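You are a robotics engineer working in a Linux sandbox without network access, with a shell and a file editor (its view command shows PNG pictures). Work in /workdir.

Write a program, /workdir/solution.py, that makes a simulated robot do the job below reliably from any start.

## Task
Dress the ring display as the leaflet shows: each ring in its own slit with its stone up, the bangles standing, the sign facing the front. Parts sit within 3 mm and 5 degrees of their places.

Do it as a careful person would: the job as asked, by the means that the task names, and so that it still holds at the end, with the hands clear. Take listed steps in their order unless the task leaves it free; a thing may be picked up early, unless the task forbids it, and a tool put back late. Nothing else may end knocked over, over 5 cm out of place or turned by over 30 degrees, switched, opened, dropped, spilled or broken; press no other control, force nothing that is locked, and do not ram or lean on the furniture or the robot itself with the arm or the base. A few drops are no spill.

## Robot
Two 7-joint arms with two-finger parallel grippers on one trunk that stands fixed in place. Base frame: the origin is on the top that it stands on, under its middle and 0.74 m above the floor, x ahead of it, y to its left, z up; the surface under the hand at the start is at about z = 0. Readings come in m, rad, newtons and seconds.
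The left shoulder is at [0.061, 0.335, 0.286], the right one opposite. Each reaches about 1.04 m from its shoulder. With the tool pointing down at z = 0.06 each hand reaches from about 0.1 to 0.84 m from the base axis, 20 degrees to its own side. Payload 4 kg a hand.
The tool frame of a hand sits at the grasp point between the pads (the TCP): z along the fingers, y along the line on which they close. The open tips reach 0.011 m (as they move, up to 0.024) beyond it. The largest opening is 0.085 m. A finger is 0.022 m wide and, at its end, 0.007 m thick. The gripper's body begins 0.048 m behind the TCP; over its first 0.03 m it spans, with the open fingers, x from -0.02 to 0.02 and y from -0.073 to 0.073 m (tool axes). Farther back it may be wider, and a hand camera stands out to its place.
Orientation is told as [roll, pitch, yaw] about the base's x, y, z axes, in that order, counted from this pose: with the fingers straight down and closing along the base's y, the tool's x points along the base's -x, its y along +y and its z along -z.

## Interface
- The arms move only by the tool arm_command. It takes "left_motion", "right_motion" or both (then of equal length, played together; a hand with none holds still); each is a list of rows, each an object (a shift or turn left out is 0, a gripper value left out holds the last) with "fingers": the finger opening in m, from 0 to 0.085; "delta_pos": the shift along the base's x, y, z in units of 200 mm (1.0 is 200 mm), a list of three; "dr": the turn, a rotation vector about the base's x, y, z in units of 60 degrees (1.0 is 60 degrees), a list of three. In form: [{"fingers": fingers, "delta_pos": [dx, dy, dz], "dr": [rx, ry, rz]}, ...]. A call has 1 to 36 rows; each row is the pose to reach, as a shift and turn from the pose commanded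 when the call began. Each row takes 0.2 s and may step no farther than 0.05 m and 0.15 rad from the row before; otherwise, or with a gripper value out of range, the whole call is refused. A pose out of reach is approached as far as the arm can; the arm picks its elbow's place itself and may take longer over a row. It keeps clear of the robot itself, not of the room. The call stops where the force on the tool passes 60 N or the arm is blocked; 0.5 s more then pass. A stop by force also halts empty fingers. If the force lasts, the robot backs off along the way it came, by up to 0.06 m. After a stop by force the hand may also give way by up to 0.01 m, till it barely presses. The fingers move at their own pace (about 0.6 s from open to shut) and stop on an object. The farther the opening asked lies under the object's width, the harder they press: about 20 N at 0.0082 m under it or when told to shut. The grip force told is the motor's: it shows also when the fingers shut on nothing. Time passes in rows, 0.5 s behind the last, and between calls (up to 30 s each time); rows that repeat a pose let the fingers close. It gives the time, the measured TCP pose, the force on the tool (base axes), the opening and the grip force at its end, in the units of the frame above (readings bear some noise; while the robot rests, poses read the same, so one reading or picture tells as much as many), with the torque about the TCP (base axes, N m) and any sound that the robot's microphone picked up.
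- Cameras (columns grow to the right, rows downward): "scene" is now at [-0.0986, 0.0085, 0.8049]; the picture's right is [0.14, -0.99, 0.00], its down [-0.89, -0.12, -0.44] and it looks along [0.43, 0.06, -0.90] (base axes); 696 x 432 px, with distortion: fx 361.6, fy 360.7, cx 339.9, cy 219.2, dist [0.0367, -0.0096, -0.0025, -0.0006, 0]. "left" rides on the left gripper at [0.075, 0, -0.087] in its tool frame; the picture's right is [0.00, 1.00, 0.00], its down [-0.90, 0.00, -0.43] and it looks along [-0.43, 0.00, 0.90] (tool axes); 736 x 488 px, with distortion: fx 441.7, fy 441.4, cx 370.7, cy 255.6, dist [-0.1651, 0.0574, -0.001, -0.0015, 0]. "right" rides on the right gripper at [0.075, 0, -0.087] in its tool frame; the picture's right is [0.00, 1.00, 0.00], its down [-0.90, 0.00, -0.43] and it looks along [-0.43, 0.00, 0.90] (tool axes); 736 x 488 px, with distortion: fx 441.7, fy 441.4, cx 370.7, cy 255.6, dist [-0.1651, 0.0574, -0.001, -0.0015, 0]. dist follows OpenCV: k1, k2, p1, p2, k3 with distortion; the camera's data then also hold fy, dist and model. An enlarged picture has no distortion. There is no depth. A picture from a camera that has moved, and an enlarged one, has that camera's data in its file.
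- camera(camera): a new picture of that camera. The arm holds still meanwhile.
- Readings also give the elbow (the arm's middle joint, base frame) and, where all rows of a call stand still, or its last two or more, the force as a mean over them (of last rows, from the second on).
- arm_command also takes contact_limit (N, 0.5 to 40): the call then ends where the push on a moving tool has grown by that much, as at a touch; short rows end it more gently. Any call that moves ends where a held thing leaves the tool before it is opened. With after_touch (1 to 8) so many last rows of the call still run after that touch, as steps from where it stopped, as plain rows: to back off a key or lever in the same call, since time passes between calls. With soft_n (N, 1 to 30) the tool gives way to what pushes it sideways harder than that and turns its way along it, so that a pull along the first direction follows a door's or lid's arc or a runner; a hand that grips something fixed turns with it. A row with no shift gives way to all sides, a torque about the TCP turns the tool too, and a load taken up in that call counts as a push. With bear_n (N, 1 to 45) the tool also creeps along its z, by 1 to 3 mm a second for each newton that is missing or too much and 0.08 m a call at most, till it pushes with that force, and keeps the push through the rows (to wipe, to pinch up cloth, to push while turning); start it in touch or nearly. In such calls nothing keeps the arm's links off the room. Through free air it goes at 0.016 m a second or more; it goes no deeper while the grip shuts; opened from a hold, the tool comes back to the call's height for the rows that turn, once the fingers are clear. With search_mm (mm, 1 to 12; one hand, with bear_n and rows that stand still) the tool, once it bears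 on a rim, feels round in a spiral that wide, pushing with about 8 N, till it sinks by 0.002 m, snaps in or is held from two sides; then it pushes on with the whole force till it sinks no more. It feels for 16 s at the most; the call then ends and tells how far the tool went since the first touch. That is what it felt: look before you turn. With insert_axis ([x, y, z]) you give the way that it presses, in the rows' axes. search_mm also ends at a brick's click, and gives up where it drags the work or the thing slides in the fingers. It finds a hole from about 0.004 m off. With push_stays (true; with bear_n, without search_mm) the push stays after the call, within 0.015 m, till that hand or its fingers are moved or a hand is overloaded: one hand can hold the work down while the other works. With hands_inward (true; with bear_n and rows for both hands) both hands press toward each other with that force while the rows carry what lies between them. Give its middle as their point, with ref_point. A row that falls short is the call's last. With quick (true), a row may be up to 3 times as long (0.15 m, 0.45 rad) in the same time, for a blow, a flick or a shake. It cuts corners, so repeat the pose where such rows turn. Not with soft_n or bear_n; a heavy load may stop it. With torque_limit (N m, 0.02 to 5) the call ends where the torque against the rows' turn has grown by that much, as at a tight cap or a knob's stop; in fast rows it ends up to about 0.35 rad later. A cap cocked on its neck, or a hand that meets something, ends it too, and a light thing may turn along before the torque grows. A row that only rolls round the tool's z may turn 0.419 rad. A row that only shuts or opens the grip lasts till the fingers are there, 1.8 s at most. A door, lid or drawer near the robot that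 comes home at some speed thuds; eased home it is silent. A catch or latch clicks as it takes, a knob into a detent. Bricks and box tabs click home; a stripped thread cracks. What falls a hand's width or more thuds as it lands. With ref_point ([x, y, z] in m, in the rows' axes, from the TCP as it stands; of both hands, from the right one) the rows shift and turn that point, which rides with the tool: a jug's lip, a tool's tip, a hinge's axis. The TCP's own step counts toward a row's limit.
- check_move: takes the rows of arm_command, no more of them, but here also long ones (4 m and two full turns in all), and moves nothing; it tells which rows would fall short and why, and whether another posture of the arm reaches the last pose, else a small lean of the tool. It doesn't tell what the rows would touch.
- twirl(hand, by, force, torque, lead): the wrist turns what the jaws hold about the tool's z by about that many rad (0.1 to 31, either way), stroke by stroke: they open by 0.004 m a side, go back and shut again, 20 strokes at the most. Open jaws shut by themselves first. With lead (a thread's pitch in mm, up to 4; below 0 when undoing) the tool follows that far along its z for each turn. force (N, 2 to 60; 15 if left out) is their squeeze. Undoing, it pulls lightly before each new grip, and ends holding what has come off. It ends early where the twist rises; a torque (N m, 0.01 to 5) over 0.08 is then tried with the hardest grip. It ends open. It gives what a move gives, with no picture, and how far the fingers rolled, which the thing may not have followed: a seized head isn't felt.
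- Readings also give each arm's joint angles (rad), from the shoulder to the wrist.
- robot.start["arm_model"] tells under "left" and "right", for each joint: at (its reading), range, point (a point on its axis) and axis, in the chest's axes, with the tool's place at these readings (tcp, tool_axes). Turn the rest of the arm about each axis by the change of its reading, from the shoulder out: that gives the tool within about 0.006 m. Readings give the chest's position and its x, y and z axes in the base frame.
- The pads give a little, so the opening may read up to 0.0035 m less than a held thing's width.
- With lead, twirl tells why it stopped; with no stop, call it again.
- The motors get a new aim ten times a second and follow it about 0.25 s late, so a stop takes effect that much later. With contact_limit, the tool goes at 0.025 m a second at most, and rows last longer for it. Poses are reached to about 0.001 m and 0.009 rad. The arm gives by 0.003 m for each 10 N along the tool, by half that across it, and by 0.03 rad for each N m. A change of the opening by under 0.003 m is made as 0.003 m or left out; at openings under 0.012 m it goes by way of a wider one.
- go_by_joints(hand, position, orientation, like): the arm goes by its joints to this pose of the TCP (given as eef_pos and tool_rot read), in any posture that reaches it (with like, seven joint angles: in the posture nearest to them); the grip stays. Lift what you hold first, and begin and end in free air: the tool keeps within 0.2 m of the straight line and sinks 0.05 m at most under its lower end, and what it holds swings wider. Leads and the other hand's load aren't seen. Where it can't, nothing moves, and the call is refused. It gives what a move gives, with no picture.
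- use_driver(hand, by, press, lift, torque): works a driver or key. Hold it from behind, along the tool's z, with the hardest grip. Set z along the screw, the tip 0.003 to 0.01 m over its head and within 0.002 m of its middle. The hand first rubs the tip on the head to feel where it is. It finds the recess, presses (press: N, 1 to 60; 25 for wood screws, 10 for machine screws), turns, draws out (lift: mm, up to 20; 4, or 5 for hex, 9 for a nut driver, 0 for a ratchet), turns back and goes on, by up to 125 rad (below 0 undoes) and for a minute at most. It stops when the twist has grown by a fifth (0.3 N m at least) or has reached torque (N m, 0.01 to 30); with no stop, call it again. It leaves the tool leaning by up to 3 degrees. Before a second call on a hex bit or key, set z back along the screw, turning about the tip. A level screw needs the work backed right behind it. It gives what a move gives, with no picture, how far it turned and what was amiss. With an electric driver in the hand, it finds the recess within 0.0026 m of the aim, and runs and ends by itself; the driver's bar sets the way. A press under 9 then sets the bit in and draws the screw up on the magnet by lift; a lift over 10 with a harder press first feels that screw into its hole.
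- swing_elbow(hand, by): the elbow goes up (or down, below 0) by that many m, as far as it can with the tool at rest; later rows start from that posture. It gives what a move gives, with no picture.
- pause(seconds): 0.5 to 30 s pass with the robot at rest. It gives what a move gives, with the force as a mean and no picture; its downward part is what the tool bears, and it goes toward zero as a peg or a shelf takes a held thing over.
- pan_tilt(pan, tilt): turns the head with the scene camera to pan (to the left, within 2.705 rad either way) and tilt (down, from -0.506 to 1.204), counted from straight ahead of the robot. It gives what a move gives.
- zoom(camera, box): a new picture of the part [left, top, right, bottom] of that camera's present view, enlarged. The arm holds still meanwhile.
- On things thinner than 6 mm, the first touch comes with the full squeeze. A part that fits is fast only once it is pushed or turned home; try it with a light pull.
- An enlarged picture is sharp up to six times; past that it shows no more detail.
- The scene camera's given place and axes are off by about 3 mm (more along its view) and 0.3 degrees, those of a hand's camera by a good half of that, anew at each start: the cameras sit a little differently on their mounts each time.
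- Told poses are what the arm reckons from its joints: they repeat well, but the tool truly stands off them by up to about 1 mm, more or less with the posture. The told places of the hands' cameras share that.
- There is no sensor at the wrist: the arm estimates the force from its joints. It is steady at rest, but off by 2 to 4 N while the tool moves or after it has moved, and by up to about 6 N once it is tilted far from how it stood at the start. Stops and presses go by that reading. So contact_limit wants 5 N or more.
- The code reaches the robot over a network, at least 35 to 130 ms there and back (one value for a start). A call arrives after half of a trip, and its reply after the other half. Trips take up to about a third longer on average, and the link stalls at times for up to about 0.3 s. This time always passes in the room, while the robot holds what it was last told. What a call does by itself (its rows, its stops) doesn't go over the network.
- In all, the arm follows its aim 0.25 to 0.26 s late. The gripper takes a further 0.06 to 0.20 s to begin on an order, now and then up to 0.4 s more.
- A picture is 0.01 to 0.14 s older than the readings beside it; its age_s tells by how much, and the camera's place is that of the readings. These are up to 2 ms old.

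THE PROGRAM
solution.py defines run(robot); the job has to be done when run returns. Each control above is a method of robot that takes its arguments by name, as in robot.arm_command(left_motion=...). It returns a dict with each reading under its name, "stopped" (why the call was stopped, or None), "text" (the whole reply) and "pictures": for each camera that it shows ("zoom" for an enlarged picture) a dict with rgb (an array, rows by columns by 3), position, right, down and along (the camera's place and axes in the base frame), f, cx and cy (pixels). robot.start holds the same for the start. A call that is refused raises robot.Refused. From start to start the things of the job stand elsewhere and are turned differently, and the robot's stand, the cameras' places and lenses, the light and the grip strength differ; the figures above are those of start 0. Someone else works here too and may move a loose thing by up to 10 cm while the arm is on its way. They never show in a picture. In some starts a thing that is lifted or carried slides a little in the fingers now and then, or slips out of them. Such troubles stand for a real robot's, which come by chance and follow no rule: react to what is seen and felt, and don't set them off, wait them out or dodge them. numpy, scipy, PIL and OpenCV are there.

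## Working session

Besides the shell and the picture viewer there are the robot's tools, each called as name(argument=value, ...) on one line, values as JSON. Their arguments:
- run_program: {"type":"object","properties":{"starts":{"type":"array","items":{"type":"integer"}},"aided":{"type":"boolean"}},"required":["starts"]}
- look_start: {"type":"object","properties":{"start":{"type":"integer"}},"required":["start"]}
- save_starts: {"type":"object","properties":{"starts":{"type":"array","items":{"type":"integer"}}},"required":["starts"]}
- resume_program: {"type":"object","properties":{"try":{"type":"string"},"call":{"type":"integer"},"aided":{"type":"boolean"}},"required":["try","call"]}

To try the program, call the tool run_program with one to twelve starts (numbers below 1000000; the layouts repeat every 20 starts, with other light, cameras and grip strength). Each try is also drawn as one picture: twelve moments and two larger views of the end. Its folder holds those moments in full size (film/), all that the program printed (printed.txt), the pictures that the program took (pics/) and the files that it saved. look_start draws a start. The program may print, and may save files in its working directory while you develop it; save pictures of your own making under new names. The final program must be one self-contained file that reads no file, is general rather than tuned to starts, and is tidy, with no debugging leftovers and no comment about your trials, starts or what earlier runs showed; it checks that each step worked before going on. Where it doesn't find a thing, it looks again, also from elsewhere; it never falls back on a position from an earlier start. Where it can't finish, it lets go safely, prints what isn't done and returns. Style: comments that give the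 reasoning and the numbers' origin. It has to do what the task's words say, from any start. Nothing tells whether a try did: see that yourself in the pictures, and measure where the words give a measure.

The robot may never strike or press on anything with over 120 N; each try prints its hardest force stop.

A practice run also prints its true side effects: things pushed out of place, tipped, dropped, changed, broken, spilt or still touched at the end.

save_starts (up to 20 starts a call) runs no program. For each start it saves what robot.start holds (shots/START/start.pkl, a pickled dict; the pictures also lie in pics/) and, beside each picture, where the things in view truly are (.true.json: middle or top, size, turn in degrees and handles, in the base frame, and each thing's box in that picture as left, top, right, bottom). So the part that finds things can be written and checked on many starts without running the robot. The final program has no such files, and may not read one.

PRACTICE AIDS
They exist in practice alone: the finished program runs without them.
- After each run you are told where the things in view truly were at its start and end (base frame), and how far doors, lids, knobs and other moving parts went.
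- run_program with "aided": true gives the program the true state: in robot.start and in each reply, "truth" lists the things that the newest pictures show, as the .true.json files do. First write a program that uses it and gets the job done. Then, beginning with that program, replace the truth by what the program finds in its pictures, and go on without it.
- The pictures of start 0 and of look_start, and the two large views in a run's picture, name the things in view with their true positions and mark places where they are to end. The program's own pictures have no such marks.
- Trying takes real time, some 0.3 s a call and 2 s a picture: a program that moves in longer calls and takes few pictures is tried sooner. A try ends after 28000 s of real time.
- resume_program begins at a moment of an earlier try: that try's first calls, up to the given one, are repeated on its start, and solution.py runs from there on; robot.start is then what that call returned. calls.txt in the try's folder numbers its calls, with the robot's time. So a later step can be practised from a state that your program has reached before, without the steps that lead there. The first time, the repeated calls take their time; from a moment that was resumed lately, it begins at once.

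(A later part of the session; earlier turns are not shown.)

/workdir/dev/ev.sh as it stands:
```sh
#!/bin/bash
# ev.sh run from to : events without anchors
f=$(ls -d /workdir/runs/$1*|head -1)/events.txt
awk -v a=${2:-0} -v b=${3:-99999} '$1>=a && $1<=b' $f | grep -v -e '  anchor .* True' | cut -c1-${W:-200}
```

```bash
cd /workdir; W=200 dev/ev.sh 023_start21 0 520 | grep -v -e '  see .* T \[' -e '  host' -e '  load' -e ' grasp' | head -90; echo; W=200 dev/ev.sh 023_start22 0 300 | head -70
```

```text
  15   13.4 SURVEY (277.7 -107.7 24.1|0.0 0.0 0.1) frame (165.6 152.9 16.5|-0.0 -8.3 -0.9); frame (239.1 82.0 18.0|-0.4 0.3 0.2); pad (403.2 77.5 17.4|-0.2 0.7 146.7); pad (449.0 181.6 13.6|1.6 -5.8 1
  21   39.1   calibrate left q0.85 c1.00 s0.55 [ 74.4   0.1 -90. ]
  29   52.1   calibrate right q0.86 c1.00 s0.56 [ 73.9  -0.3 -87.5]
  29   52.1 TAKE frame (165.6 152.9 16.5|-0.0 -8.3 -0.9) right w45 c0.0 tool (162.6 152.9 37.4|-0.0 -8.3 -0.9) -> (263.6 -24.7 49.7|0.0 -0.0 -179.9) 
  34   63.2   anchor right False q0.79 c0.05 s0.02 bias [ 9.4 -7.9 -0.3]
  41   72.8 PUT frame (166.2 153.5 60.9|-0.0 -8.5 -1.1) right w45 c0.0 tool (162.9 153.6 82.3|0.0 -8.7 -1.1) -> (263.7 -24.7 50.3|0.0 -0.2 -179.9) 
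  50   87.0   touch F [-0.4  0.4  1.4] off (-0.5 -0.4 0.4|-0.1 0.2 0.2)
  50   87.0   release off (-0.5 -0.4 0.4|-0.1 0.2 0.2) F [-0.4  0.4  1.4]
  54   90.3 TAKE frame (239.1 82.0 18.0|-0.4 0.3 0.2) right w45 c0.0 tool (239.2 82.2 39.1|0.4 -0.3 -179.8) -> (263.7 -91.7 49.7|0.0 -0.0 -179.9) 
  59   94.2   anchor right False q0.78 c0.06 s0.03 bias [ 9.3 -8.  -0.4]
  66  103.7 PUT frame (239.6 81.9 53.7|-0.3 -0.4 0.2) right w45 c0.0 tool (239.6 82.0 74.9|0.3 0.4 -179.8) -> (263.8 -91.7 49.7|-0.0 -0.0 -179.9) 
  75  113.8   touch F [ 0.1 -0.7  1.8] off (-0.3 -0.2 0.4|0.1 -0.3 0.2)
  75  113.8   release off (-0.3 -0.2 0.4|0.1 -0.3 0.2) F [ 0.1 -0.7  1.8]
  79  117.5 TAKE pad (403.2 77.5 17.4|-0.2 0.7 146.7) right w39 c0.0 tool (402.9 77.6 42.2|-0.2 0.7 146.7) -> (263.8 -24.5 61.4|0.1 -0.0 -179.6) 
  84  122.4   anchor right False q0.60 c0.07 s0.02 bias [ 9.1 -8.  -0.3]
  91  131.1 PUT pad (403.2 77.6 53.6|-0.2 -0.4 146.6) right w39 c0.0 tool (403.2 77.5 78.5|-0.2 -0.3 146.6) -> (263.7 -24.5 61.5|0.1 0.1 -179.6) 
 100  141.4   release off (-0.2 -0.1 4.7|-0.1 -0.0 0.0) F [-1.9  0.7  1.7]
 104  144.9 TAKE pad (449.0 181.6 13.6|1.6 -5.8 165.0) right w39 c0.0 tool (451.6 181.6 38.3|1.6 -5.8 165.0) -> (263.4 -91.9 61.4|0.1 0.1 -179.7) 
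 109  149.8   anchor right False q0.37 c0.03 s0.01 bias [ 9.4 -8.2 -0.2]
 116  159.2 PUT pad (449.6 180.5 58.5|2.0 -6.6 165.0) right w39 c0.0 tool (452.6 180.7 83.4|2.0 -6.4 165.0) -> (263.3 -91.9 61.6|0.1 0.3 -179.7) 
 125  170.0   release off (-0.2 -0.7 4.2|-0.1 -0.1 0.0) F [ 0.1 -0.5  1.3]
 129  173.7 TAKE orange ring (257.2 -292.4 25.6|0.1 -0.6 2.1) left w12 c0.0 tool (251.9 -292.7 60.0|-0.1 0.6 -177.9) -> (290.6 -24.3 77.5|0.1 -0.3 -179.7) 
 143  194.1 PUT orange ring (256.9 -292.6 53.9|-1.3 -0.5 0.2) left w12 c0.0 tool (251.4 -291.8 89.1|1.3 0.6 -179.8) -> (290.4 -24.3 78.2|0.1 -0.2 -179.7) 
 152  204.3   release off (0.4 -0.4 1.3|-0.2 0.2 0.1) F [-0.3  0.4  1.1]
 156  207.6 TAKE red ring (284.3 -356.7 24.7|3.3 4.4 -2.4) right w12 c1.0 tool (287.1 -358.9 59.5|-3.5 -16.4 178.3) -> (274.3 -24.5 78.1|0.1 -12.3 -179.8) 
 170  226.7 PUT red ring (285.0 -357.9 54.8|-2.6 -0.0 -0.9) right w12 c0.0 tool (284.8 -356.3 89.6|2.7 -11.8 178.6) -> (273.9 -24.5 77.9|0.1 -12.1 -179.8) 
 179  237.7   release off (-0.0 0.5 1.1|0.0 0.0 -0.2) F [-1.7  0.   0.2]
 183  241.2 TAKE pink ring (201.4 -292.6 25.7|-1.6 -1.3 2.6) left w12 c0.0 tool (195.6 -291.9 60.1|1.6 1.3 -177.4) -> (247.3 -24.5 77.7|0.1 -0.3 -179.5) 
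 197  261.7 PUT pink ring (201.5 -293.1 55.1|-2.5 -0.4 -0.9) left w12 c0.0 tool (196.5 -291.6 89.4|2.5 0.2 179.1) -> (247.5 -24.5 77.5|0.1 -0.5 -179.5) 
 206  271.6   release off (0.1 -0.3 1.2|-0.1 -0.1 0.2) F [-0.4 -0.2  4.1]
 210  275.1 TAKE pearl ring (229.1 -357.9 25.7|-2.3 -0.4 -0.4) left w10 c0.0 tool (223.9 -356.5 60.7|2.3 0.4 179.6) -> (226.5 -24.9 78.4|0.1 -0.3 -179.5) 
 222  290.2 TROUBLE the fingers did not shut on the pearl ring as they should
 222  290.2 TAKE pearl ring (229.1 -357.8 25.6|-1.7 0.3 -0.1) left w10 c3.0 tool (234.3 -353.1 60.2|-11.7 0.3 -0.1) -> (226.5 -28.5 78.1|-9.9 -0.3 -179.5) 
 228  300.8 TROUBLE the left arm stopped short: out of reach
 228  300.8 TAKE pearl ring (229.0 -357.7 25.6|16.7 -0.9 -0.6) right w10 c1.0 tool (238.3 -367.4 57.8|17.0 10.6 2.8) -> (221.5 -24.9 76.9|0.1 11.7 -179.5) 
 230  306.9 TROUBLE the left arm stopped short: stopped in row 24 (left hand): the arm was blocked (upper arm on something outside); the commanded pose is now the measured one
 230  306.9 TAKE pearl ring (229.0 -357.7 25.6|16.7 -0.9 -0.6) right w10 c1.0 tool (238.3 -367.4 57.8|17.0 10.6 2.8) -> (221.5 -24.9 76.9|0.1 11.7 -179.5) 
 232  308.0 TROUBLE the left arm stopped short: stopped in row 2 (left hand): the arm was blocked (upper arm on something outside); the commanded pose is now the measured one
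 232  308.0 TAKE pearl ring (229.0 -357.7 25.6|16.7 -0.9 -0.6) right w10 c1.0 tool (238.3 -367.4 57.8|17.0 10.6 2.8) -> (221.5 -24.9 76.9|0.1 11.7 -179.5) 
 234  309.1 TROUBLE the left arm stopped short: stopped in row 2 (left hand): the arm was blocked (upper arm on something outside); the commanded pose is now the measured one
 234  309.1 TAKE pearl ring (229.0 -357.7 25.6|16.7 -0.9 -0.6) right w10 c1.0 tool (238.3 -367.4 57.8|17.0 10.6 2.8) -> (221.5 -24.9 76.9|0.1 11.7 -179.5) 
 236  310.2 TROUBLE the left arm stopped short: stopped in row 3 (left hand): the arm was blocked (upper arm on something outside); the commanded pose is now the measured one
 236  310.2 TAKE pearl ring (229.0 -357.7 25.6|16.7 -0.9 -0.6) right w10 c1.0 tool (238.3 -367.4 57.8|17.0 10.6 2.8) -> (221.5 -24.9 76.9|0.1 11.7 -179.5) 
 238  311.3 TROUBLE the left arm stopped short: stopped in row 2 (left hand): the arm was blocked (upper arm on something outside); the commanded pose is now the measured one
 238  311.3 TAKE black ring (228.6 -291.8 25.0|3.6 1.6 -1.5) left w12 c0.0 tool (224.5 -293.8 59.5|-3.6 -1.6 178.5) -> (290.5 -91.6 78.0|0.3 -0.4 179.8) 
 250  325.4 PUT black ring (228.2 -292.5 54.6|-1.9 -1.0 0.0) left w12 c0.0 tool (222.7 -291.3 89.5|1.9 1.1 -180.0) -> (290.6 -91.6 78.4|0.3 -0.3 179.8) 
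 259  335.0   release off (0.2 0.1 0.8|0.2 0.3 -0.2) F [ 0.3 -1.7  2. ]
 263  338.7 TAKE purple ring (257.1 -357.7 25.6|-1.5 0.9 0.6) left w12 c3.0 tool (262.6 -353.0 59.6|-11.5 0.9 0.6) -> (269.3 -95.1 77.8|-9.7 -0.4 179.6) 
 275  356.8 PUT purple ring (256.2 -357.1 54.0|-1.0 0.7 -0.3) left w12 c0.0 tool (262.4 -352.9 87.7|-11.0 0.7 -0.3) -> (268.5 -95.0 77.6|-9.7 -0.4 179.6) 
 284  371.5   release off (-0.0 0.3 0.8|-0.1 0.0 -0.1) F [-0.8 -0.5  1.4]
 288  375.2 TAKE green ring (284.6 -291.9 25.1|2.9 2.2 -0.1) left w12 c1.0 tool (285.8 -293.7 60.0|3.0 -9.8 -0.7) -> (253.3 -91.6 78.7|0.3 -12.4 179.7) 
 300  393.9 PUT green ring (284.8 -292.3 55.3|-1.5 0.8 -0.3) left w12 c0.0 tool (285.2 -291.4 89.4|-1.5 -11.3 0.0) -> (253.3 -91.6 77.8|0.3 -12.5 179.7) 
 309  409.4   release off (-0.1 -0.6 0.2|-0.1 0.1 0.4) F [-1.  -1.1  0.9]
 313  413.1 TAKE green ring (253.8 -91.6 43.0|5.8 0.7 180.0) left w12 c0.0 tool (248.4 -88.1 77.3|5.8 0.7 180.0) -> (249.2 -91.4 78.3|0.3 -0.4 179.6) 
 325  426.0 PUT green ring (253.6 -91.6 65.0|6.5 1.1 -179.9) left w12 c0.0 tool (247.9 -87.7 99.1|6.5 1.1 -179.9) -> (249.1 -91.4 78.2|0.3 -0.4 179.6) 
 334  434.9   release off (0.2 0.1 0.5|0.2 0.1 -0.1) F [-0.1 -0.7  1. ]
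 338  438.4 TAKE blue ring (201.2 -357.3 25.4|2.5 -0.7 2.4) left w12 c3.0 tool (195.6 -355.3 59.6|7.5 0.7 -177.6) -> (227.9 -87.4 78.1|10.3 -0.4 179.7) 
 343  443.6   lose blue ring q0.44 c0.68 v0.82 / q0.44 c0.68 v0.82
 343  443.6 TROUBLE the blue ring is not where it was
 355  451.5 SURVEY (277.7 -107.7 24.1|0.0 0.0 0.1) blue ring (201.3 -357.4 25.5|1.1 -0.5 2.9)
 355  451.5 TAKE blue ring (201.3 -357.4 25.5|1.1 -0.5 2.9) left w12 c3.0 tool (195.8 -354.6 59.7|8.9 0.5 -177.1) -> (227.9 -87.4 78.1|10.3 -0.4 179.7) 
 360  463.8   lose blue ring q0.42 c0.66 v0.78 / q0.40 c0.68 v0.79
 360  463.8 TROUBLE the blue ring is not where it was
 362  468.4 TROUBLE the left arm stopped short: stopped in row 15 (left hand): the arm was blocked (upper arm on something outside); the commanded pose is now the measured one
 364  469.4 TROUBLE the left arm stopped short: stopped in row 2 (left hand): the arm was blocked (upper arm on something outside); the commanded pose is now the measured one
 366  470.4 TROUBLE the left arm stopped short: stopped in row 2 (left hand): the arm was blocked (upper arm on something outside); the commanded pose is now the measured one
 368  471.5 TROUBLE the left arm stopped short: stopped in row 2 (left hand): the arm was blocked (upper arm on something outside); the commanded pose is now the measured one
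 370  472.5 TROUBLE the left arm stopped short: stopped in row 2 (left hand): the arm was blocked (upper arm on something outside); the commanded pose is now the measured one
 370  472.5 TAKE block (334.3 -427.8 20.4|-0.0 -0.2 120.3) left w58 c0.0 tool (332.5 -424.6 41.7|-0.0 23.8 120.3) -> (260.1 -175.7 53.5|0.0 24.0 -179.9) 
 375  480.1   anchor left False q0.69 c0.07 s0.02 bias [11.1 -7.8 -0.7]
 382  492.8 PUT block (334.9 -427.6 57.3|-0.1 0.2 120.0) left w58 c0.0 tool (332.9 -424.3 79.0|-0.1 24.2 120.0) -> (260.1 -175.7 53.8|0.0 24.0 -179.9) 
 391  504.5   touch F [0.1 0.1 2.8] off (-0.3 -0.2 0.5|-0.0 -0.3 -0.2)
 391  504.5   release off (-0.3 -0.2 0.5|-0.0 -0.3 -0.2) F [0.1 0.1 2.8]
 395  507.9 TAKE gold bangle (379.0 -312.2 44.2|0.0 -0.4 -0.2) left w6 c0.0 tool (378.7 -301.5 83.9|-0.4 15.0 89.7) -> (280.4 -173.4 104.4|0.0 3.0 89.7) 
 400  515.7   lose gold bangle q0.69 c0.70 v0.00 / q0.68 c0.71 v0.00
 400  515.7 TROUBLE the gold bangle is not where it was
 402  520.1 TROUBLE the left arm stopped short: stopped in row 15 (left hand): the arm was blocked (upper arm on something outside); the commanded pose is now the measured one
 404  521.1 TROUBLE the left arm stopped short: stopped in row 2 (left hand): the arm was blocked (upper arm on something outside); the commanded pose is now the measured one
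 406  522.1 TROUBLE the left arm stopped short: stopped in row 2 (left hand): the arm was blocked (upper arm on something outside); the commanded pose is now the measured one
 408  523.2 TROUBLE the left arm stopped short: stopped in row 2 (left hand): the arm was blocked (upper arm on something outside); the commanded pose is now the measured one
 410  524.2 TROUBLE the left arm stopped short: stopped in row 2 (left hand): the arm was blocked (upper arm on something outside); the commanded pose is now the measured one
 412  525.2 TROUBLE the left arm stopped short: stopped in row 2 (left hand): the arm was blocked (upper arm on something outside); the commanded pose is now the measured one
 412  525.2 TAKE silver bangle (340.8 -312.2 43.9|0.0 1.5 0.5) left w6 c0.0 tool (341.7 -301.6 83.6|1.5 15.0 90.9) -> (248.4 -173.3 104.4|0.0 3.0 89.7) 
 417  532.2   lose silver bangle q0.69 c0.70 v0.02 / q0.66 c0.71 v0.02
 417  532.2 TROUBLE the silver bangle is not where it was
 419  537.8 TROUBLE the left arm stopped short: stopped in row 15 (left hand): the arm was blocked; the commanded pose is now the measured one
 421  538.9 TROUBLE the left arm stopped short: stopped in row 2 (left hand): the arm was blocked (upper arm on something outside); the commanded pose is now the measured one
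 423  539.9 TROUBLE the left arm stopped short: stopped in row 2 (left hand): the arm was blocked; the commanded pose is now the measured one
 425  541.0 TROUBLE the left arm stopped short: stopped in row 2 (left hand): the arm was blocked (upper arm on something outside); the commanded pose is now the measured one
 427  542.0 TROUBLE the left arm stopped short: stopped in row 2 (left hand): the arm was blocked (upper arm on something outside); the commanded pose is now the measured one

  15   13.5 SURVEY (267.4 55.6 24.1|0.0 0.0 0.1) frame (170.4 255.3 17.2|-1.1 0.0 24.0); frame (229.2 330.8 17.1|-0.4 0.1 0.2); pad (395.1 240.4 18.6|-0.6 0.1 116.2); pad (306.8 411.5 15.6|-15.4 3.6 1
  21   40.2   calibrate left q0.82 c1.00 s0.52 [ 74.9   0.5 -88. ]
  29   54.3   calibrate right q0.81 c1.00 s0.51 [ 77.9   1.2 -87.6]
  29   54.3 TAKE frame (170.4 255.3 17.2|-1.1 0.0 24.0) right w45 c0.0 tool (170.2 255.7 38.4|1.1 -0.0 -156.0) -> (253.2 138.6 49.7|0.0 -0.0 -179.9) 
  34   61.2   see frame (170.2 255.6 17.8|0.3 -0.1 23.9) q0.57 c0.78 s0.21 / *q0.57 c0.78 s0.21 m0.73  T [171 250  19] tilt 0
  37   64.2   see frame (170.2 255.6 17.8|0.3 0.0 23.8) q0.55 c1.57 s0.39 / *q0.55 c1.57 s0.39 m0.73  T [171 250  19] tilt 0
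  39   68.5   grasp gap 45.2 err (0.4 0.2 -0.0|0.2 0.1 -0.3)
  41   71.0 PUT frame (169.7 255.8 54.2|0.6 -0.0 24.1) right w45 c0.0 tool (170.1 255.7 75.4|-0.6 0.1 -155.9) -> (253.6 138.6 49.8|-0.0 0.1 -179.9) 
  48   76.4   load d (0.1 -0.1 0.0|-1.2 -0.5 0.3) *q0.51 c0.70 s0.14 / q0.51 c0.70 s0.14 off (-0.1 -0.7 17.0|-1.3 -0.7 0.2)T [254 132  46] tilt 1
  50   80.9   touch F [1.5 1.9 1.2] off (0.5 0.1 0.3|0.0 0.1 -0.1)
  50   80.9   release off (0.5 0.1 0.3|0.0 0.1 -0.1) F [1.5 1.9 1.2]
  54   84.5   see frame (253.5 138.6 28.6|-0.1 0.1 0.0) q0.54 c0.72 s0.17 / *q0.52 c0.81 s0.17 m0.70 DONE off (0.2 0.1 0.0|-0.1 0.1 -0.1) T [254 133  30] tilt 0
  54   84.5 TAKE frame (229.2 330.8 17.1|-0.4 0.1 0.2) right w45 c0.0 tool (226.3 330.9 40.1|0.4 11.9 -179.8) -> (250.4 71.6 51.5|0.0 12.0 -179.9) 
  59   89.2   anchor right False q0.47 c0.03 s0.01 bias [-0.7  5.5 -0.1]
  59   89.2   lose frame q0.57 c0.75 v0.65 / q0.57 c0.75 v0.67
  59   89.2 TROUBLE the frame is not where it was
  71   97.1 SURVEY (267.4 55.6 24.1|0.0 0.0 0.1) frame (228.7 330.1 18.4|-0.5 0.3 0.2)
  71   97.1 TAKE frame (228.7 330.1 18.4|-0.5 0.3 0.2) right w45 c0.0 tool (225.9 330.2 41.4|0.5 11.7 -179.7) -> (250.4 71.6 51.5|0.0 12.0 -179.9) 
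  76  111.2   anchor right False q0.42 c0.03 s0.01 bias [-0.7  5.5 -0.1]
  76  111.2   see frame (229.2 330.4 18.4|-0.2 -0.2 -0.1) q0.59 c0.75 s0.22 / *q0.59 c0.75 s0.21 m0.27  T [230 325  19] tilt 0
  79  114.2   see frame (229.1 330.5 18.7|-0.1 -0.1 -0.0) q0.58 c1.49 s0.42 / *q0.58 c1.49 s0.41 m0.27  T [230 325  19] tilt 0
  81  119.3   grasp gap 44.7 err (1.2 -0.4 -0.8|-0.1 -0.3 -0.2)
  83  121.8 PUT frame (228.7 331.1 53.3|-0.3 -0.1 0.1) right w45 c0.0 tool (226.8 331.2 77.3|0.3 11.8 -179.8) -> (251.5 71.6 52.6|0.0 11.7 -179.9) 
  90  128.4   load d (0.2 -0.4 0.8|-3.7 -0.1 -0.1) *q0.48 c0.70 s0.12 / q0.46 c0.70 s0.11 off (0.7 0.2 18.0|-3.7 -0.2 -0.0)T [255  66  46] tilt 0
  92  132.4   touch F [ 1.  -0.3  0. ] off (-0.0 -0.3 3.1|0.1 -0.2 -0.0)
  93  133.6 TROUBLE the frame did not go in
  93  133.6 PUT frame (253.9 72.4 45.5|0.1 -0.2 0.1) right w45 c0.0 tool (251.7 71.3 68.7|-3.9 11.8 179.5) -> (251.3 70.5 51.8|-3.8 11.6 179.5) 
 100  138.2   load d (-0.2 0.0 -0.3|-0.2 0.2 0.0) *q0.44 c0.70 s0.10 / q0.44 c0.69 s0.10 off (-0.3 -0.0 16.7|-0.2 0.6 0.0)T [254  66  45] tilt 4
 102  142.1   touch F [1.  0.5 0.2] off (0.4 -0.3 2.8|-0.2 0.0 0.0)
 103  143.3 TROUBLE the frame did not go in
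 103  143.3 PUT frame (253.5 71.6 45.4|-0.1 0.0 0.2) right w45 c0.0 tool (251.4 70.5 68.8|-3.9 11.8 179.5) -> (251.3 70.4 52.0|-4.0 11.8 179.4) 
 110  147.9   load d (-0.0 -0.1 -0.3|-0.4 0.0 -0.0) *q0.45 c0.70 s0.11 / q0.45 c0.69 s0.10 off (0.2 0.2 17.2|-0.1 0.2 0.0)T [254  67  46] tilt 5
 112  151.9   touch F [1.7 0.3 1.3] off (0.5 -0.2 2.5|-0.1 0.1 0.0)
 113  153.1 TROUBLE the frame did not go in
 113  153.1 PUT frame (253.5 71.7 45.6|0.4 0.2 0.1) right w45 c0.0 tool (251.6 70.3 69.4|-4.8 11.7 179.3) -> (251.3 70.3 52.3|-4.4 11.9 179.4) 
 120  157.7   load d (-0.0 0.0 0.0|0.0 0.2 -0.0) *q0.44 c0.70 s0.10 / q0.44 c0.67 s0.10 off (0.3 -0.1 16.7|-0.2 0.2 -0.0)T [254  66  45] tilt 4
 122  161.7   touch F [1.3 0.5 1.1] off (0.3 -0.3 2.7|-0.0 0.2 -0.1)
 123  162.9 TROUBLE the frame did not go in
 123  162.9 PUT frame (253.7 71.5 45.6|0.1 0.1 0.0) right w45 c0.0 tool (251.7 70.2 69.3|-4.4 11.9 179.3) -> (251.3 70.3 52.3|-4.3 12.0 179.4) 
 130  167.5   load d (0.0 -0.0 0.1|-0.0 0.0 0.0) *q0.44 c0.70 s0.09 / q0.42 c0.76 s0.09 off (0.2 0.3 16.9|-0.1 0.1 -0.0)T [254  67  45] tilt 5
 132  171.6   touch F [0.8 0.7 0. ] off (-0.1 -0.2 2.9|-0.1 0.2 -0.0)
 133  172.8 TROUBLE the frame did not go in
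 133  172.8 SET DOWN
 136  180.0   touch F [ 2.5 -0.5  2. ] 
 136  180.0   release  F [ 2.5 -0.5  2. ]
 138  182.5   lose frame q0.44 c0.70 v0.61 / q0.42 c0.76 v0.75
 138  182.5 TAKE pad (395.1 240.4 18.6|-0.6 0.1 116.2) right w39 c0.0 tool (394.9 240.4 43.4|0.6 -0.1 -63.8) -> (253.5 138.7 61.4|0.1 -0.1 -180.0) 
 143  189.3   anchor right False q0.56 c0.04 s0.02 bias [-0.4  5.8 -0.3]
 143  189.3   see pad (396.5 240.7 17.3|-0.2 0.5 116.2) q0.77 c0.85 s0.39 / *q0.76 c0.85 s0.39 m0.92  T [397 235  18] tilt 0
 146  192.2   see pad (396.6 240.7 17.2|-0.3 0.7 116.0) q0.74 c1.70 s0.75 / *q0.74 c1.68 s0.74 m0.92  T [397 235  18] tilt 0
 148  195.9   grasp gap 39.3 err (-0.3 0.4 -0.3|-0.2 -0.1 -0.0)
 150  198.4 PUT pad (396.7 240.7 53.5|-0.4 0.8 116.0) right w39 c0.0 tool (396.5 240.7 78.6|0.4 -0.9 -64.0) -> (253.3 138.7 61.8|0.1 -0.2 -180.0) 
 157  206.4   load d (-1.0 0.1 0.0|1.0 0.2 0.1) *q0.66 c0.79 s0.28 / q0.65 c0.80 s0.28 off (-1.5 0.0 26.9|0.9 0.2 0.2)T [253 133  60] tilt 1
 157  206.4   host d (-0.1 -0.1 -0.0|-0.0 0.0 0.2) q0.41 c0.19 s0.02
 159  211.1   release off (-0.2 0.0 4.5|0.1 0.2 -0.1) F [1.  0.8 0.9]
 163  214.7   host d (0.5 0.1 0.0|0.0 0.0 -0.0) q0.51 c0.52 s0.11
 163  214.7   see pad (253.1 138.5 32.3|-0.1 0.3 -0.1) q0.79 c0.82 s0.40 / *q0.78 c0.82 s0.38 m0.79 DONE off (-0.8 -0.0 0.2|-0.0 0.2 -0.2) T [254 133  33] tilt 0
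 163  214.7 TAKE orange ring (246.9 -129.3 25.6|-1.4 0.4 1.2) right w12 c0.0 tool (252.1 -128.3 60.1|-1.4 0.4 1.2) -> (216.8 138.6 77.8|0.1 -0.3 179.9) 
 168  224.0   see orange ring (246.7 -129.3 25.6|-1.6 0.6 0.1) q0.45 c0.66 s0.10 / *q0.44 c0.69 s0.10 m0.66  T [ 247 -135   29] tilt 1
 171  227.0   see orange ring (246.7 -129.3 25.7|-1.2 0.5 0.1) q0.45 c1.39 s0.20 / *q0.44 c1.35 s0.19 m0.67  T [ 247 -135   29] tilt 1
 173  230.7   grasp gap 12.5 err (0.3 -0.0 -0.0|-0.1 -0.3 0.2)
 175  232.9 PUT orange ring (247.4 -128.8 55.1|-1.1 0.5 -0.2) right w12 c0.0 tool (252.5 -128.2 89.6|-1.1 0.2 -0.2) -> (217.1 138.6 77.9|0.1 -0.6 179.9) 
 182  242.8   load d (-0.5 0.2 0.3|0.2 0.6 -1.3) *q0.38 c0.80 s0.06 / q0.38 c0.81 s0.06 off (-0.2 -0.1 22.6|0.2 0.8 -1.0)T [222 134  68] tilt 1
 182  242.8   host d (0.2 -0.0 0.0|0.0 0.0 -0.1) q0.73 c0.79 s0.34
 184  247.1   release off (-0.2 0.1 0.9|-0.3 -0.0 -0.0) F [1.3 0.8 1.7]
 188  250.7   host d (-0.3 0.1 0.0|-0.0 0.0 0.1) q0.71 c0.78 s0.32
 188  250.7   see orange ring (221.3 138.4 42.7|-1.5 0.8 -179.1) q0.42 c0.70 s0.08 / *q0.41 c0.68 s0.07 m0.65 DONE off (0.3 0.2 0.1|-1.6 1.1 0.8) T [222 133  46] tilt 2
 188  250.7 TAKE red ring (274.5 -193.7 25.1|0.6 1.9 0.1) right w12 c1.0 tool (275.9 -194.1 60.1|-0.6 -13.8 -179.8) -> (242.5 138.7 78.2|-0.1 -11.7 0.1) 
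 193  255.9   see red ring (275.1 -194.5 25.5|-2.1 -1.0 0.1) q0.47 c0.67 s0.11 / *q0.43 c0.71 s0.09 m0.74  T [ 275 -200   29] tilt 1
 196  258.9   see red ring (275.2 -194.5 25.4|-2.1 -0.5 0.1) q0.40 c1.41 s0.15 / *q0.40 c1.42 s0.14 m0.74  T [ 275 -200   29] tilt 1
```

View /workdir/runs/023_start21/film.png

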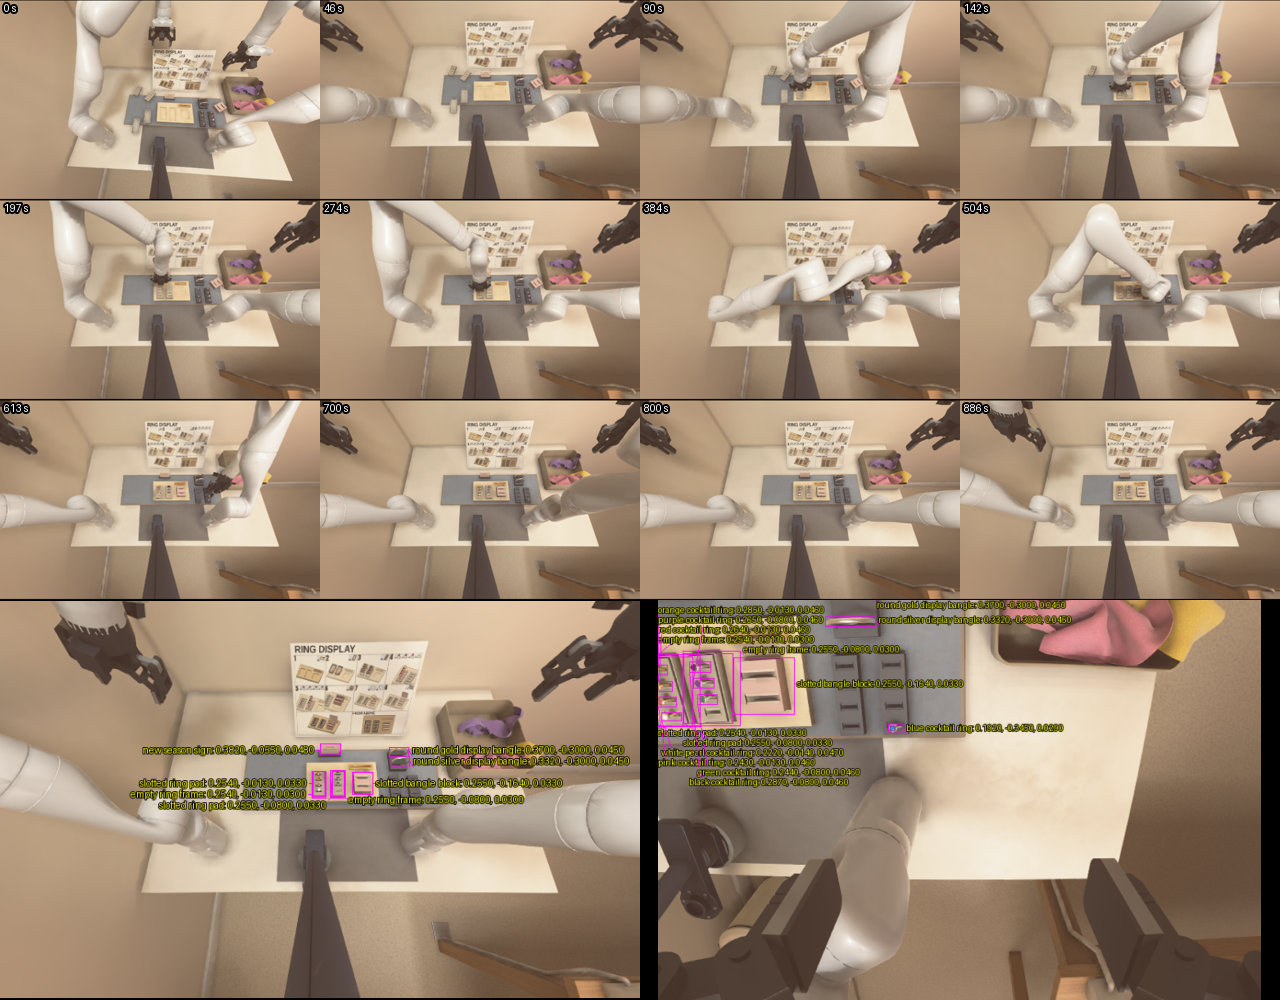

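```bash
cd /workdir; W=210 dev/ev.sh 023_start21 428 760 | grep -v -e '  host' -e '  load' -e ' grasp' -e 'upper arm' | head -50; echo; grep anchor runs/023_start21/events.txt | awk '$1>390' | cut -c1-100 | head -30; echo;  grep anchor runs/023_start22/events.txt | awk '{print $1,$2,$4,$5,$6,$7,$10,$11,$12,$13}' | awk 'NR%3==0' | head -50
```

```text
 429  543.1 TAKE sign (393.1 -67.4 46.6|0.3 5.6 0.6) left w3 c0.0 tool (397.4 -67.6 90.2|5.6 -0.3 90.6) -> (329.8 -175.6 106.4|0.0 0.0 90.1) 
 434  548.8   lose sign q0.81 c0.40 v0.04 / q0.69 c0.41 v0.05
 434  548.8 TROUBLE the sign is not where it was
 436  554.0 TROUBLE the left arm stopped short: stopped in row 13 (left hand): the arm was blocked; the commanded pose is now the measured one
 440  557.3 TROUBLE the left arm stopped short: out of reach
 454  561.2 SURVEY (277.7 -107.7 24.1|0.0 0.0 0.1) blue ring (213.3 -370.3 27.6|6.4 71.4 139.6); gold bangle (378.9 -312.1 44.1|0.0 -0.1 -0.1); silver bangle (340.7 -312.2 44.0|0.0 1.5 0.4); sign (393.2 -67.3 4
 454  561.2 TAKE sign (393.2 -67.3 46.6|0.6 8.0 2.0) left w3 c0.0 tool (399.3 -67.6 90.1|8.0 -0.6 92.0) -> (329.8 -175.6 106.4|0.0 0.0 90.1) 
 459  574.9   lose sign q0.70 c0.41 v0.08 / q0.51 c0.40 v0.07
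 459  574.9 TROUBLE the sign is not where it was
 471  580.7 SURVEY (277.7 -107.7 24.1|0.0 0.0 0.1) sign (408.5 -70.1 21.7|-119.5 76.9 -128.3)
 471  580.7 TAKE sign (408.5 -70.1 21.7|-119.5 76.9 -128.3) right w70 c0.0 tool (403.6 -69.2 35.6|0.0 -0.0 171.3) -> (360.0 56.3 205.5|0.7 48.2 -89.0) HANDOVER (360.0 102.7 229.2|47.6 8.5 172.3)
 474  594.6 TROUBLE the right arm stopped short: out of reach
 474  594.6 TAKE pearl ring (229.0 -357.7 25.6|16.7 -0.9 -0.6) right w10 c1.0 tool (238.3 -367.4 57.8|17.0 10.6 2.8) -> (221.5 -24.9 76.9|0.1 11.7 -179.5) 
 477  597.8 TROUBLE the right arm stopped short: stopped in row 4 (right hand): the held thing left the tool; the commanded pose is now the measured one
 477  597.8 TAKE pearl ring (229.0 -357.7 25.6|16.7 -0.9 -0.6) right w10 c2.0 tool (233.7 -367.8 59.2|-18.0 -22.0 -173.4) -> (236.9 -24.8 78.3|0.1 -24.3 -179.6) 
 482  602.2   see pearl ring (229.1 -358.0 25.6|22.1 1.7 -0.9) q0.51 c0.66 s0.14 / *q0.50 c0.66 s0.13 m0.79  T [ 220 -347   30] tilt 22
 485  605.0   see pearl ring (229.1 -358.0 25.8|22.3 2.6 -0.9) q0.55 c1.31 s0.32 / *q0.54 c1.31 s0.31 m0.79  T [ 220 -347   30] tilt 22
 489  615.6 TROUBLE the fingers did not shut on the pearl ring as they should
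 489  615.6 TAKE pearl ring (229.1 -358.0 25.8|22.3 2.6 -0.9) right w10 c1.0 tool (240.2 -370.9 56.3|23.0 13.7 3.8) -> (221.5 -24.9 76.9|0.1 11.7 -179.5) 
 494  624.5   see pearl ring (229.0 -357.8 25.6|22.3 0.3 0.6) q0.57 c0.65 s0.16 / *q0.53 c0.62 s0.14 m0.98  T [ 220 -347   30] tilt 22
 497  627.2   see pearl ring (229.0 -357.8 25.7|22.6 0.2 1.0) q0.58 c1.25 s0.35 / *q0.58 c1.25 s0.34 m0.98  T [ 220 -347   30] tilt 22
 501  633.1 PUT pearl ring (229.2 -357.6 57.7|22.4 0.1 1.1) right w10 c0.0 tool (239.4 -370.2 88.7|22.8 11.1 5.7) -> (221.7 -24.9 76.9|0.1 11.6 -179.5) 
 510  651.4   release off (-0.2 -0.3 0.8|0.0 -0.0 0.1) F [1.1 0.5 2.1]
 514  655.2   lose pearl ring q0.62 c0.62 v0.68 / q0.60 c0.62 v0.67
 514  655.2 TROUBLE the pearl ring is not where it was
 526  661.5   lose sign q0.72 c0.71 v0.50 / q0.47 c0.68 v0.85
 526  661.5 SURVEY (277.7 -107.7 24.1|0.0 0.0 0.1) pearl ring (230.7 -25.6 42.3|-2.5 -0.9 178.8); sign (392.2 -67.2 46.1|0.2 -3.7 0.7)
 526  661.5 TAKE pearl ring (230.7 -25.6 42.3|-2.5 -0.9 178.8) right w10 c0.0 tool (226.2 -27.0 77.4|-2.5 -0.9 178.8) -> (226.4 -25.3 78.4|0.1 -0.3 -179.4) 
 531  671.8   see pearl ring (231.2 -25.4 42.5|-2.9 -0.1 -179.4) q0.47 c0.62 s0.11 / *q0.47 c0.62 s0.11 m0.55 DONE off (-0.0 0.1 0.0|-3.0 0.2 0.0) T [222 -14  47] tilt 2
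 531  671.8 TROUBLE no grip or no way for the blue ring
 531  671.8 TROUBLE no grip or no way for the blue ring
 531  671.8 TROUBLE no grip or no way for the blue ring
 531  671.8 TROUBLE no grip or no way for the blue ring
 531  671.8 TROUBLE no grip or no way for the blue ring
 531  671.8 TROUBLE no grip or no way for the blue ring
 531  671.8 TROUBLE no grip or no way for the blue ring
 531  671.8 TAKE gold bangle (378.9 -312.1 44.1|0.0 -0.1 -0.1) right w6 c0.0 tool (378.8 -312.1 85.3|0.1 0.0 -90.1) -> (280.4 -167.0 103.6|-0.0 -12.0 -90.3) 
 536  679.7   lose gold bangle q0.63 c0.70 v0.00 / q0.61 c0.71 v0.00
 536  679.7 TROUBLE the gold bangle is not where it was
 548  684.9 SURVEY (277.7 -107.7 24.1|0.0 0.0 0.1) gold bangle (378.6 -312.0 43.9|-0.0 0.7 -0.1)
 548  684.9 TAKE gold bangle (378.6 -312.0 43.9|-0.0 0.7 -0.1) right w6 c0.0 tool (379.1 -312.0 85.0|-0.7 -0.0 -90.1) -> (280.4 -167.0 103.6|-0.0 -12.0 -90.3) 
 553  694.5   lose gold bangle q0.65 c0.70 v0.00 / q0.61 c0.72 v0.00
 553  694.5 TROUBLE the gold bangle is not where it was
 565  699.7 SURVEY (277.7 -107.7 24.1|0.0 0.0 0.1) gold bangle None
 570  710.4 SEARCHED 379 -312 lost []
 570  710.4 TAKE gold bangle (383.6 -313.8 55.3|-0.0 0.1 -178.2) right w6 c0.0 tool (383.6 -313.9 96.4|0.1 0.0 -88.2) -> (280.4 -167.0 103.6|-0.0 -12.0 -90.3) 
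 575  718.3   lose gold bangle q0.53 c0.25 v0.61 / q0.49 c0.96 v0.00
 575  718.3 TROUBLE the gold bangle is not where it was
 587  723.5 SURVEY (277.7 -107.7 24.1|0.0 0.0 0.1) gold bangle None
 592  734.3 SEARCHED 384 -314 lost ['gold bangle']

 395  507.9   anchor left True q0.70 c0.24 s0.09 bias [10.3 -7.4 -0.5]
 400  515.7   anchor left True q0.58 c0.23 s0.06 bias [11.1 -7.4 -0.7]
 417  532.2   anchor left True q0.62 c0.28 s0.08 bias [11.2 -7.  -0.8]
 434  548.8   anchor left True q0.68 c0.19 s0.07 bias [10.7 -7.  -0.5]
 459  574.9   anchor left True q0.74 c0.19 s0.08 bias [10.6 -6.8 -0.6]
 482  602.2   anchor right True q0.68 c0.19 s0.03 bias [  8.3 -12.   -0.2]
 494  624.5   anchor right True q0.60 c0.38 s0.11 bias [  8.9 -11.8  -0.1]
 508  647.1   anchor right True q0.74 c0.10 s0.04 bias [  8.6 -12.2  -0.2]
 514  655.2   anchor right True q0.77 c0.11 s0.05 bias [  8.6 -12.6  -0.4]
 531  671.8   anchor right True q0.72 c0.13 s0.05 bias [  8.8 -12.2  -0.1]
 536  679.7   anchor right True q0.54 c0.24 s0.06 bias [  8.6 -12.3   0. ]
 553  694.5   anchor right True q0.53 c0.25 s0.06 bias [  8.4 -12.3   0.2]
 570  710.4   anchor right True q0.52 c0.48 s0.10 bias [  8.3 -12.4  -0.3]
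 575  718.3   anchor right True q0.53 c0.25 s0.06 bias [  8.6 -12.5   0. ]
 592  734.3   anchor right True q0.51 c0.48 s0.10 bias [  8.5 -12.1   0.1]
 597  739.1   anchor right True q0.50 c0.50 s0.10 bias [  8.3 -11.6   0.1]
 602  744.6   anchor right True q0.51 c0.25 s0.05 bias [  8.5 -12.4  -0.2]
 609  756.5   anchor left True q0.59 c0.34 s0.05 bias [ 10.2 -12.1  -0.4]
 622  772.5   anchor left True q0.64 c0.28 s0.09 bias [ 10.2 -11.8  -0.8]
 639  792.3   anchor left True q0.67 c0.17 s0.06 bias [ 10.5 -11.1  -0.7]
 668  824.9   anchor right True q0.52 c0.48 s0.10 bias [  8.4 -12.1   0.2]
 673  829.5   anchor right True q0.51 c0.51 s0.11 bias [  8.1 -11.9   0.2]
 678  835.0   anchor right True q0.50 c0.25 s0.05 bias [  8.2 -12.5   0.1]
 685  846.6   anchor left True q0.61 c0.36 s0.11 bias [ 10.3 -12.1  -0.1]

34 61.2 right True q0.72 c0.09 [-0.6 5.8 -0.4] 
59 89.2 right False q0.47 c0.03 [-0.7 5.5 -0.1] 
100 138.2 right True q0.81 c0.16 [-0.6 5.7 -0.5] 
130 167.5 right True q0.79 c0.16 [-0.4 5.8 -0.3] 
163 214.7 right True q0.77 c0.17 [-0.5 5.6 -0.2] 
188 250.7 right True q0.78 c0.16 [-0.4 5.7 0. ]
213 284.6 right True q0.76 c0.31 [-0.7 5.4 -0.3] 
238 323.1 right True q0.77 c0.30 [-0.8 5.3 -0.5] 
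265 368.0 left True q0.70 c0.25 [-0.5 5.9 -0.1] 
290 401.6 left True q0.70 c0.16 [-0.4 5.9 -0.1] 
329 447.4 left True q0.58 c0.27 [ 0.2 6. -0.2]
368 490.2 left True q0.63 c0.48 [ 0.2 6.1 -0.3]
397 529.5 left True q0.61 c0.41 [0.2 6. 0.2] 
414 553.4 right True q0.63 c0.30 [ 0.1 5.1 -0.5]
441 584.5 left True q0.63 c0.49 [-0. 6.1 -0.4] 
458 607.8 right True q0.62 c0.26 [ 0.3 5.9 -0.7]
509 668.1 left True q0.56 c0.27 [ 0.1 5.8 -0.5]
548 717.4 right True q0.70 c0.43 [ 0.1 5.6 -0.4]
565 743.5 left True q0.56 c0.30 [ 0. 5.7 -0.2]
582 766.0 right False q0.43 c0.07 [ 0.6 5.3 -1.
601 793.7 right True q0.75 c0.17 [-0.7 5.4 -0.6] 
618 821.9 left True q0.71 c0.23 [-0.4 6. 0.1] 
682 913.7 right False q0.71 c0.06 [-0.2 5.8 -0.1] 
```

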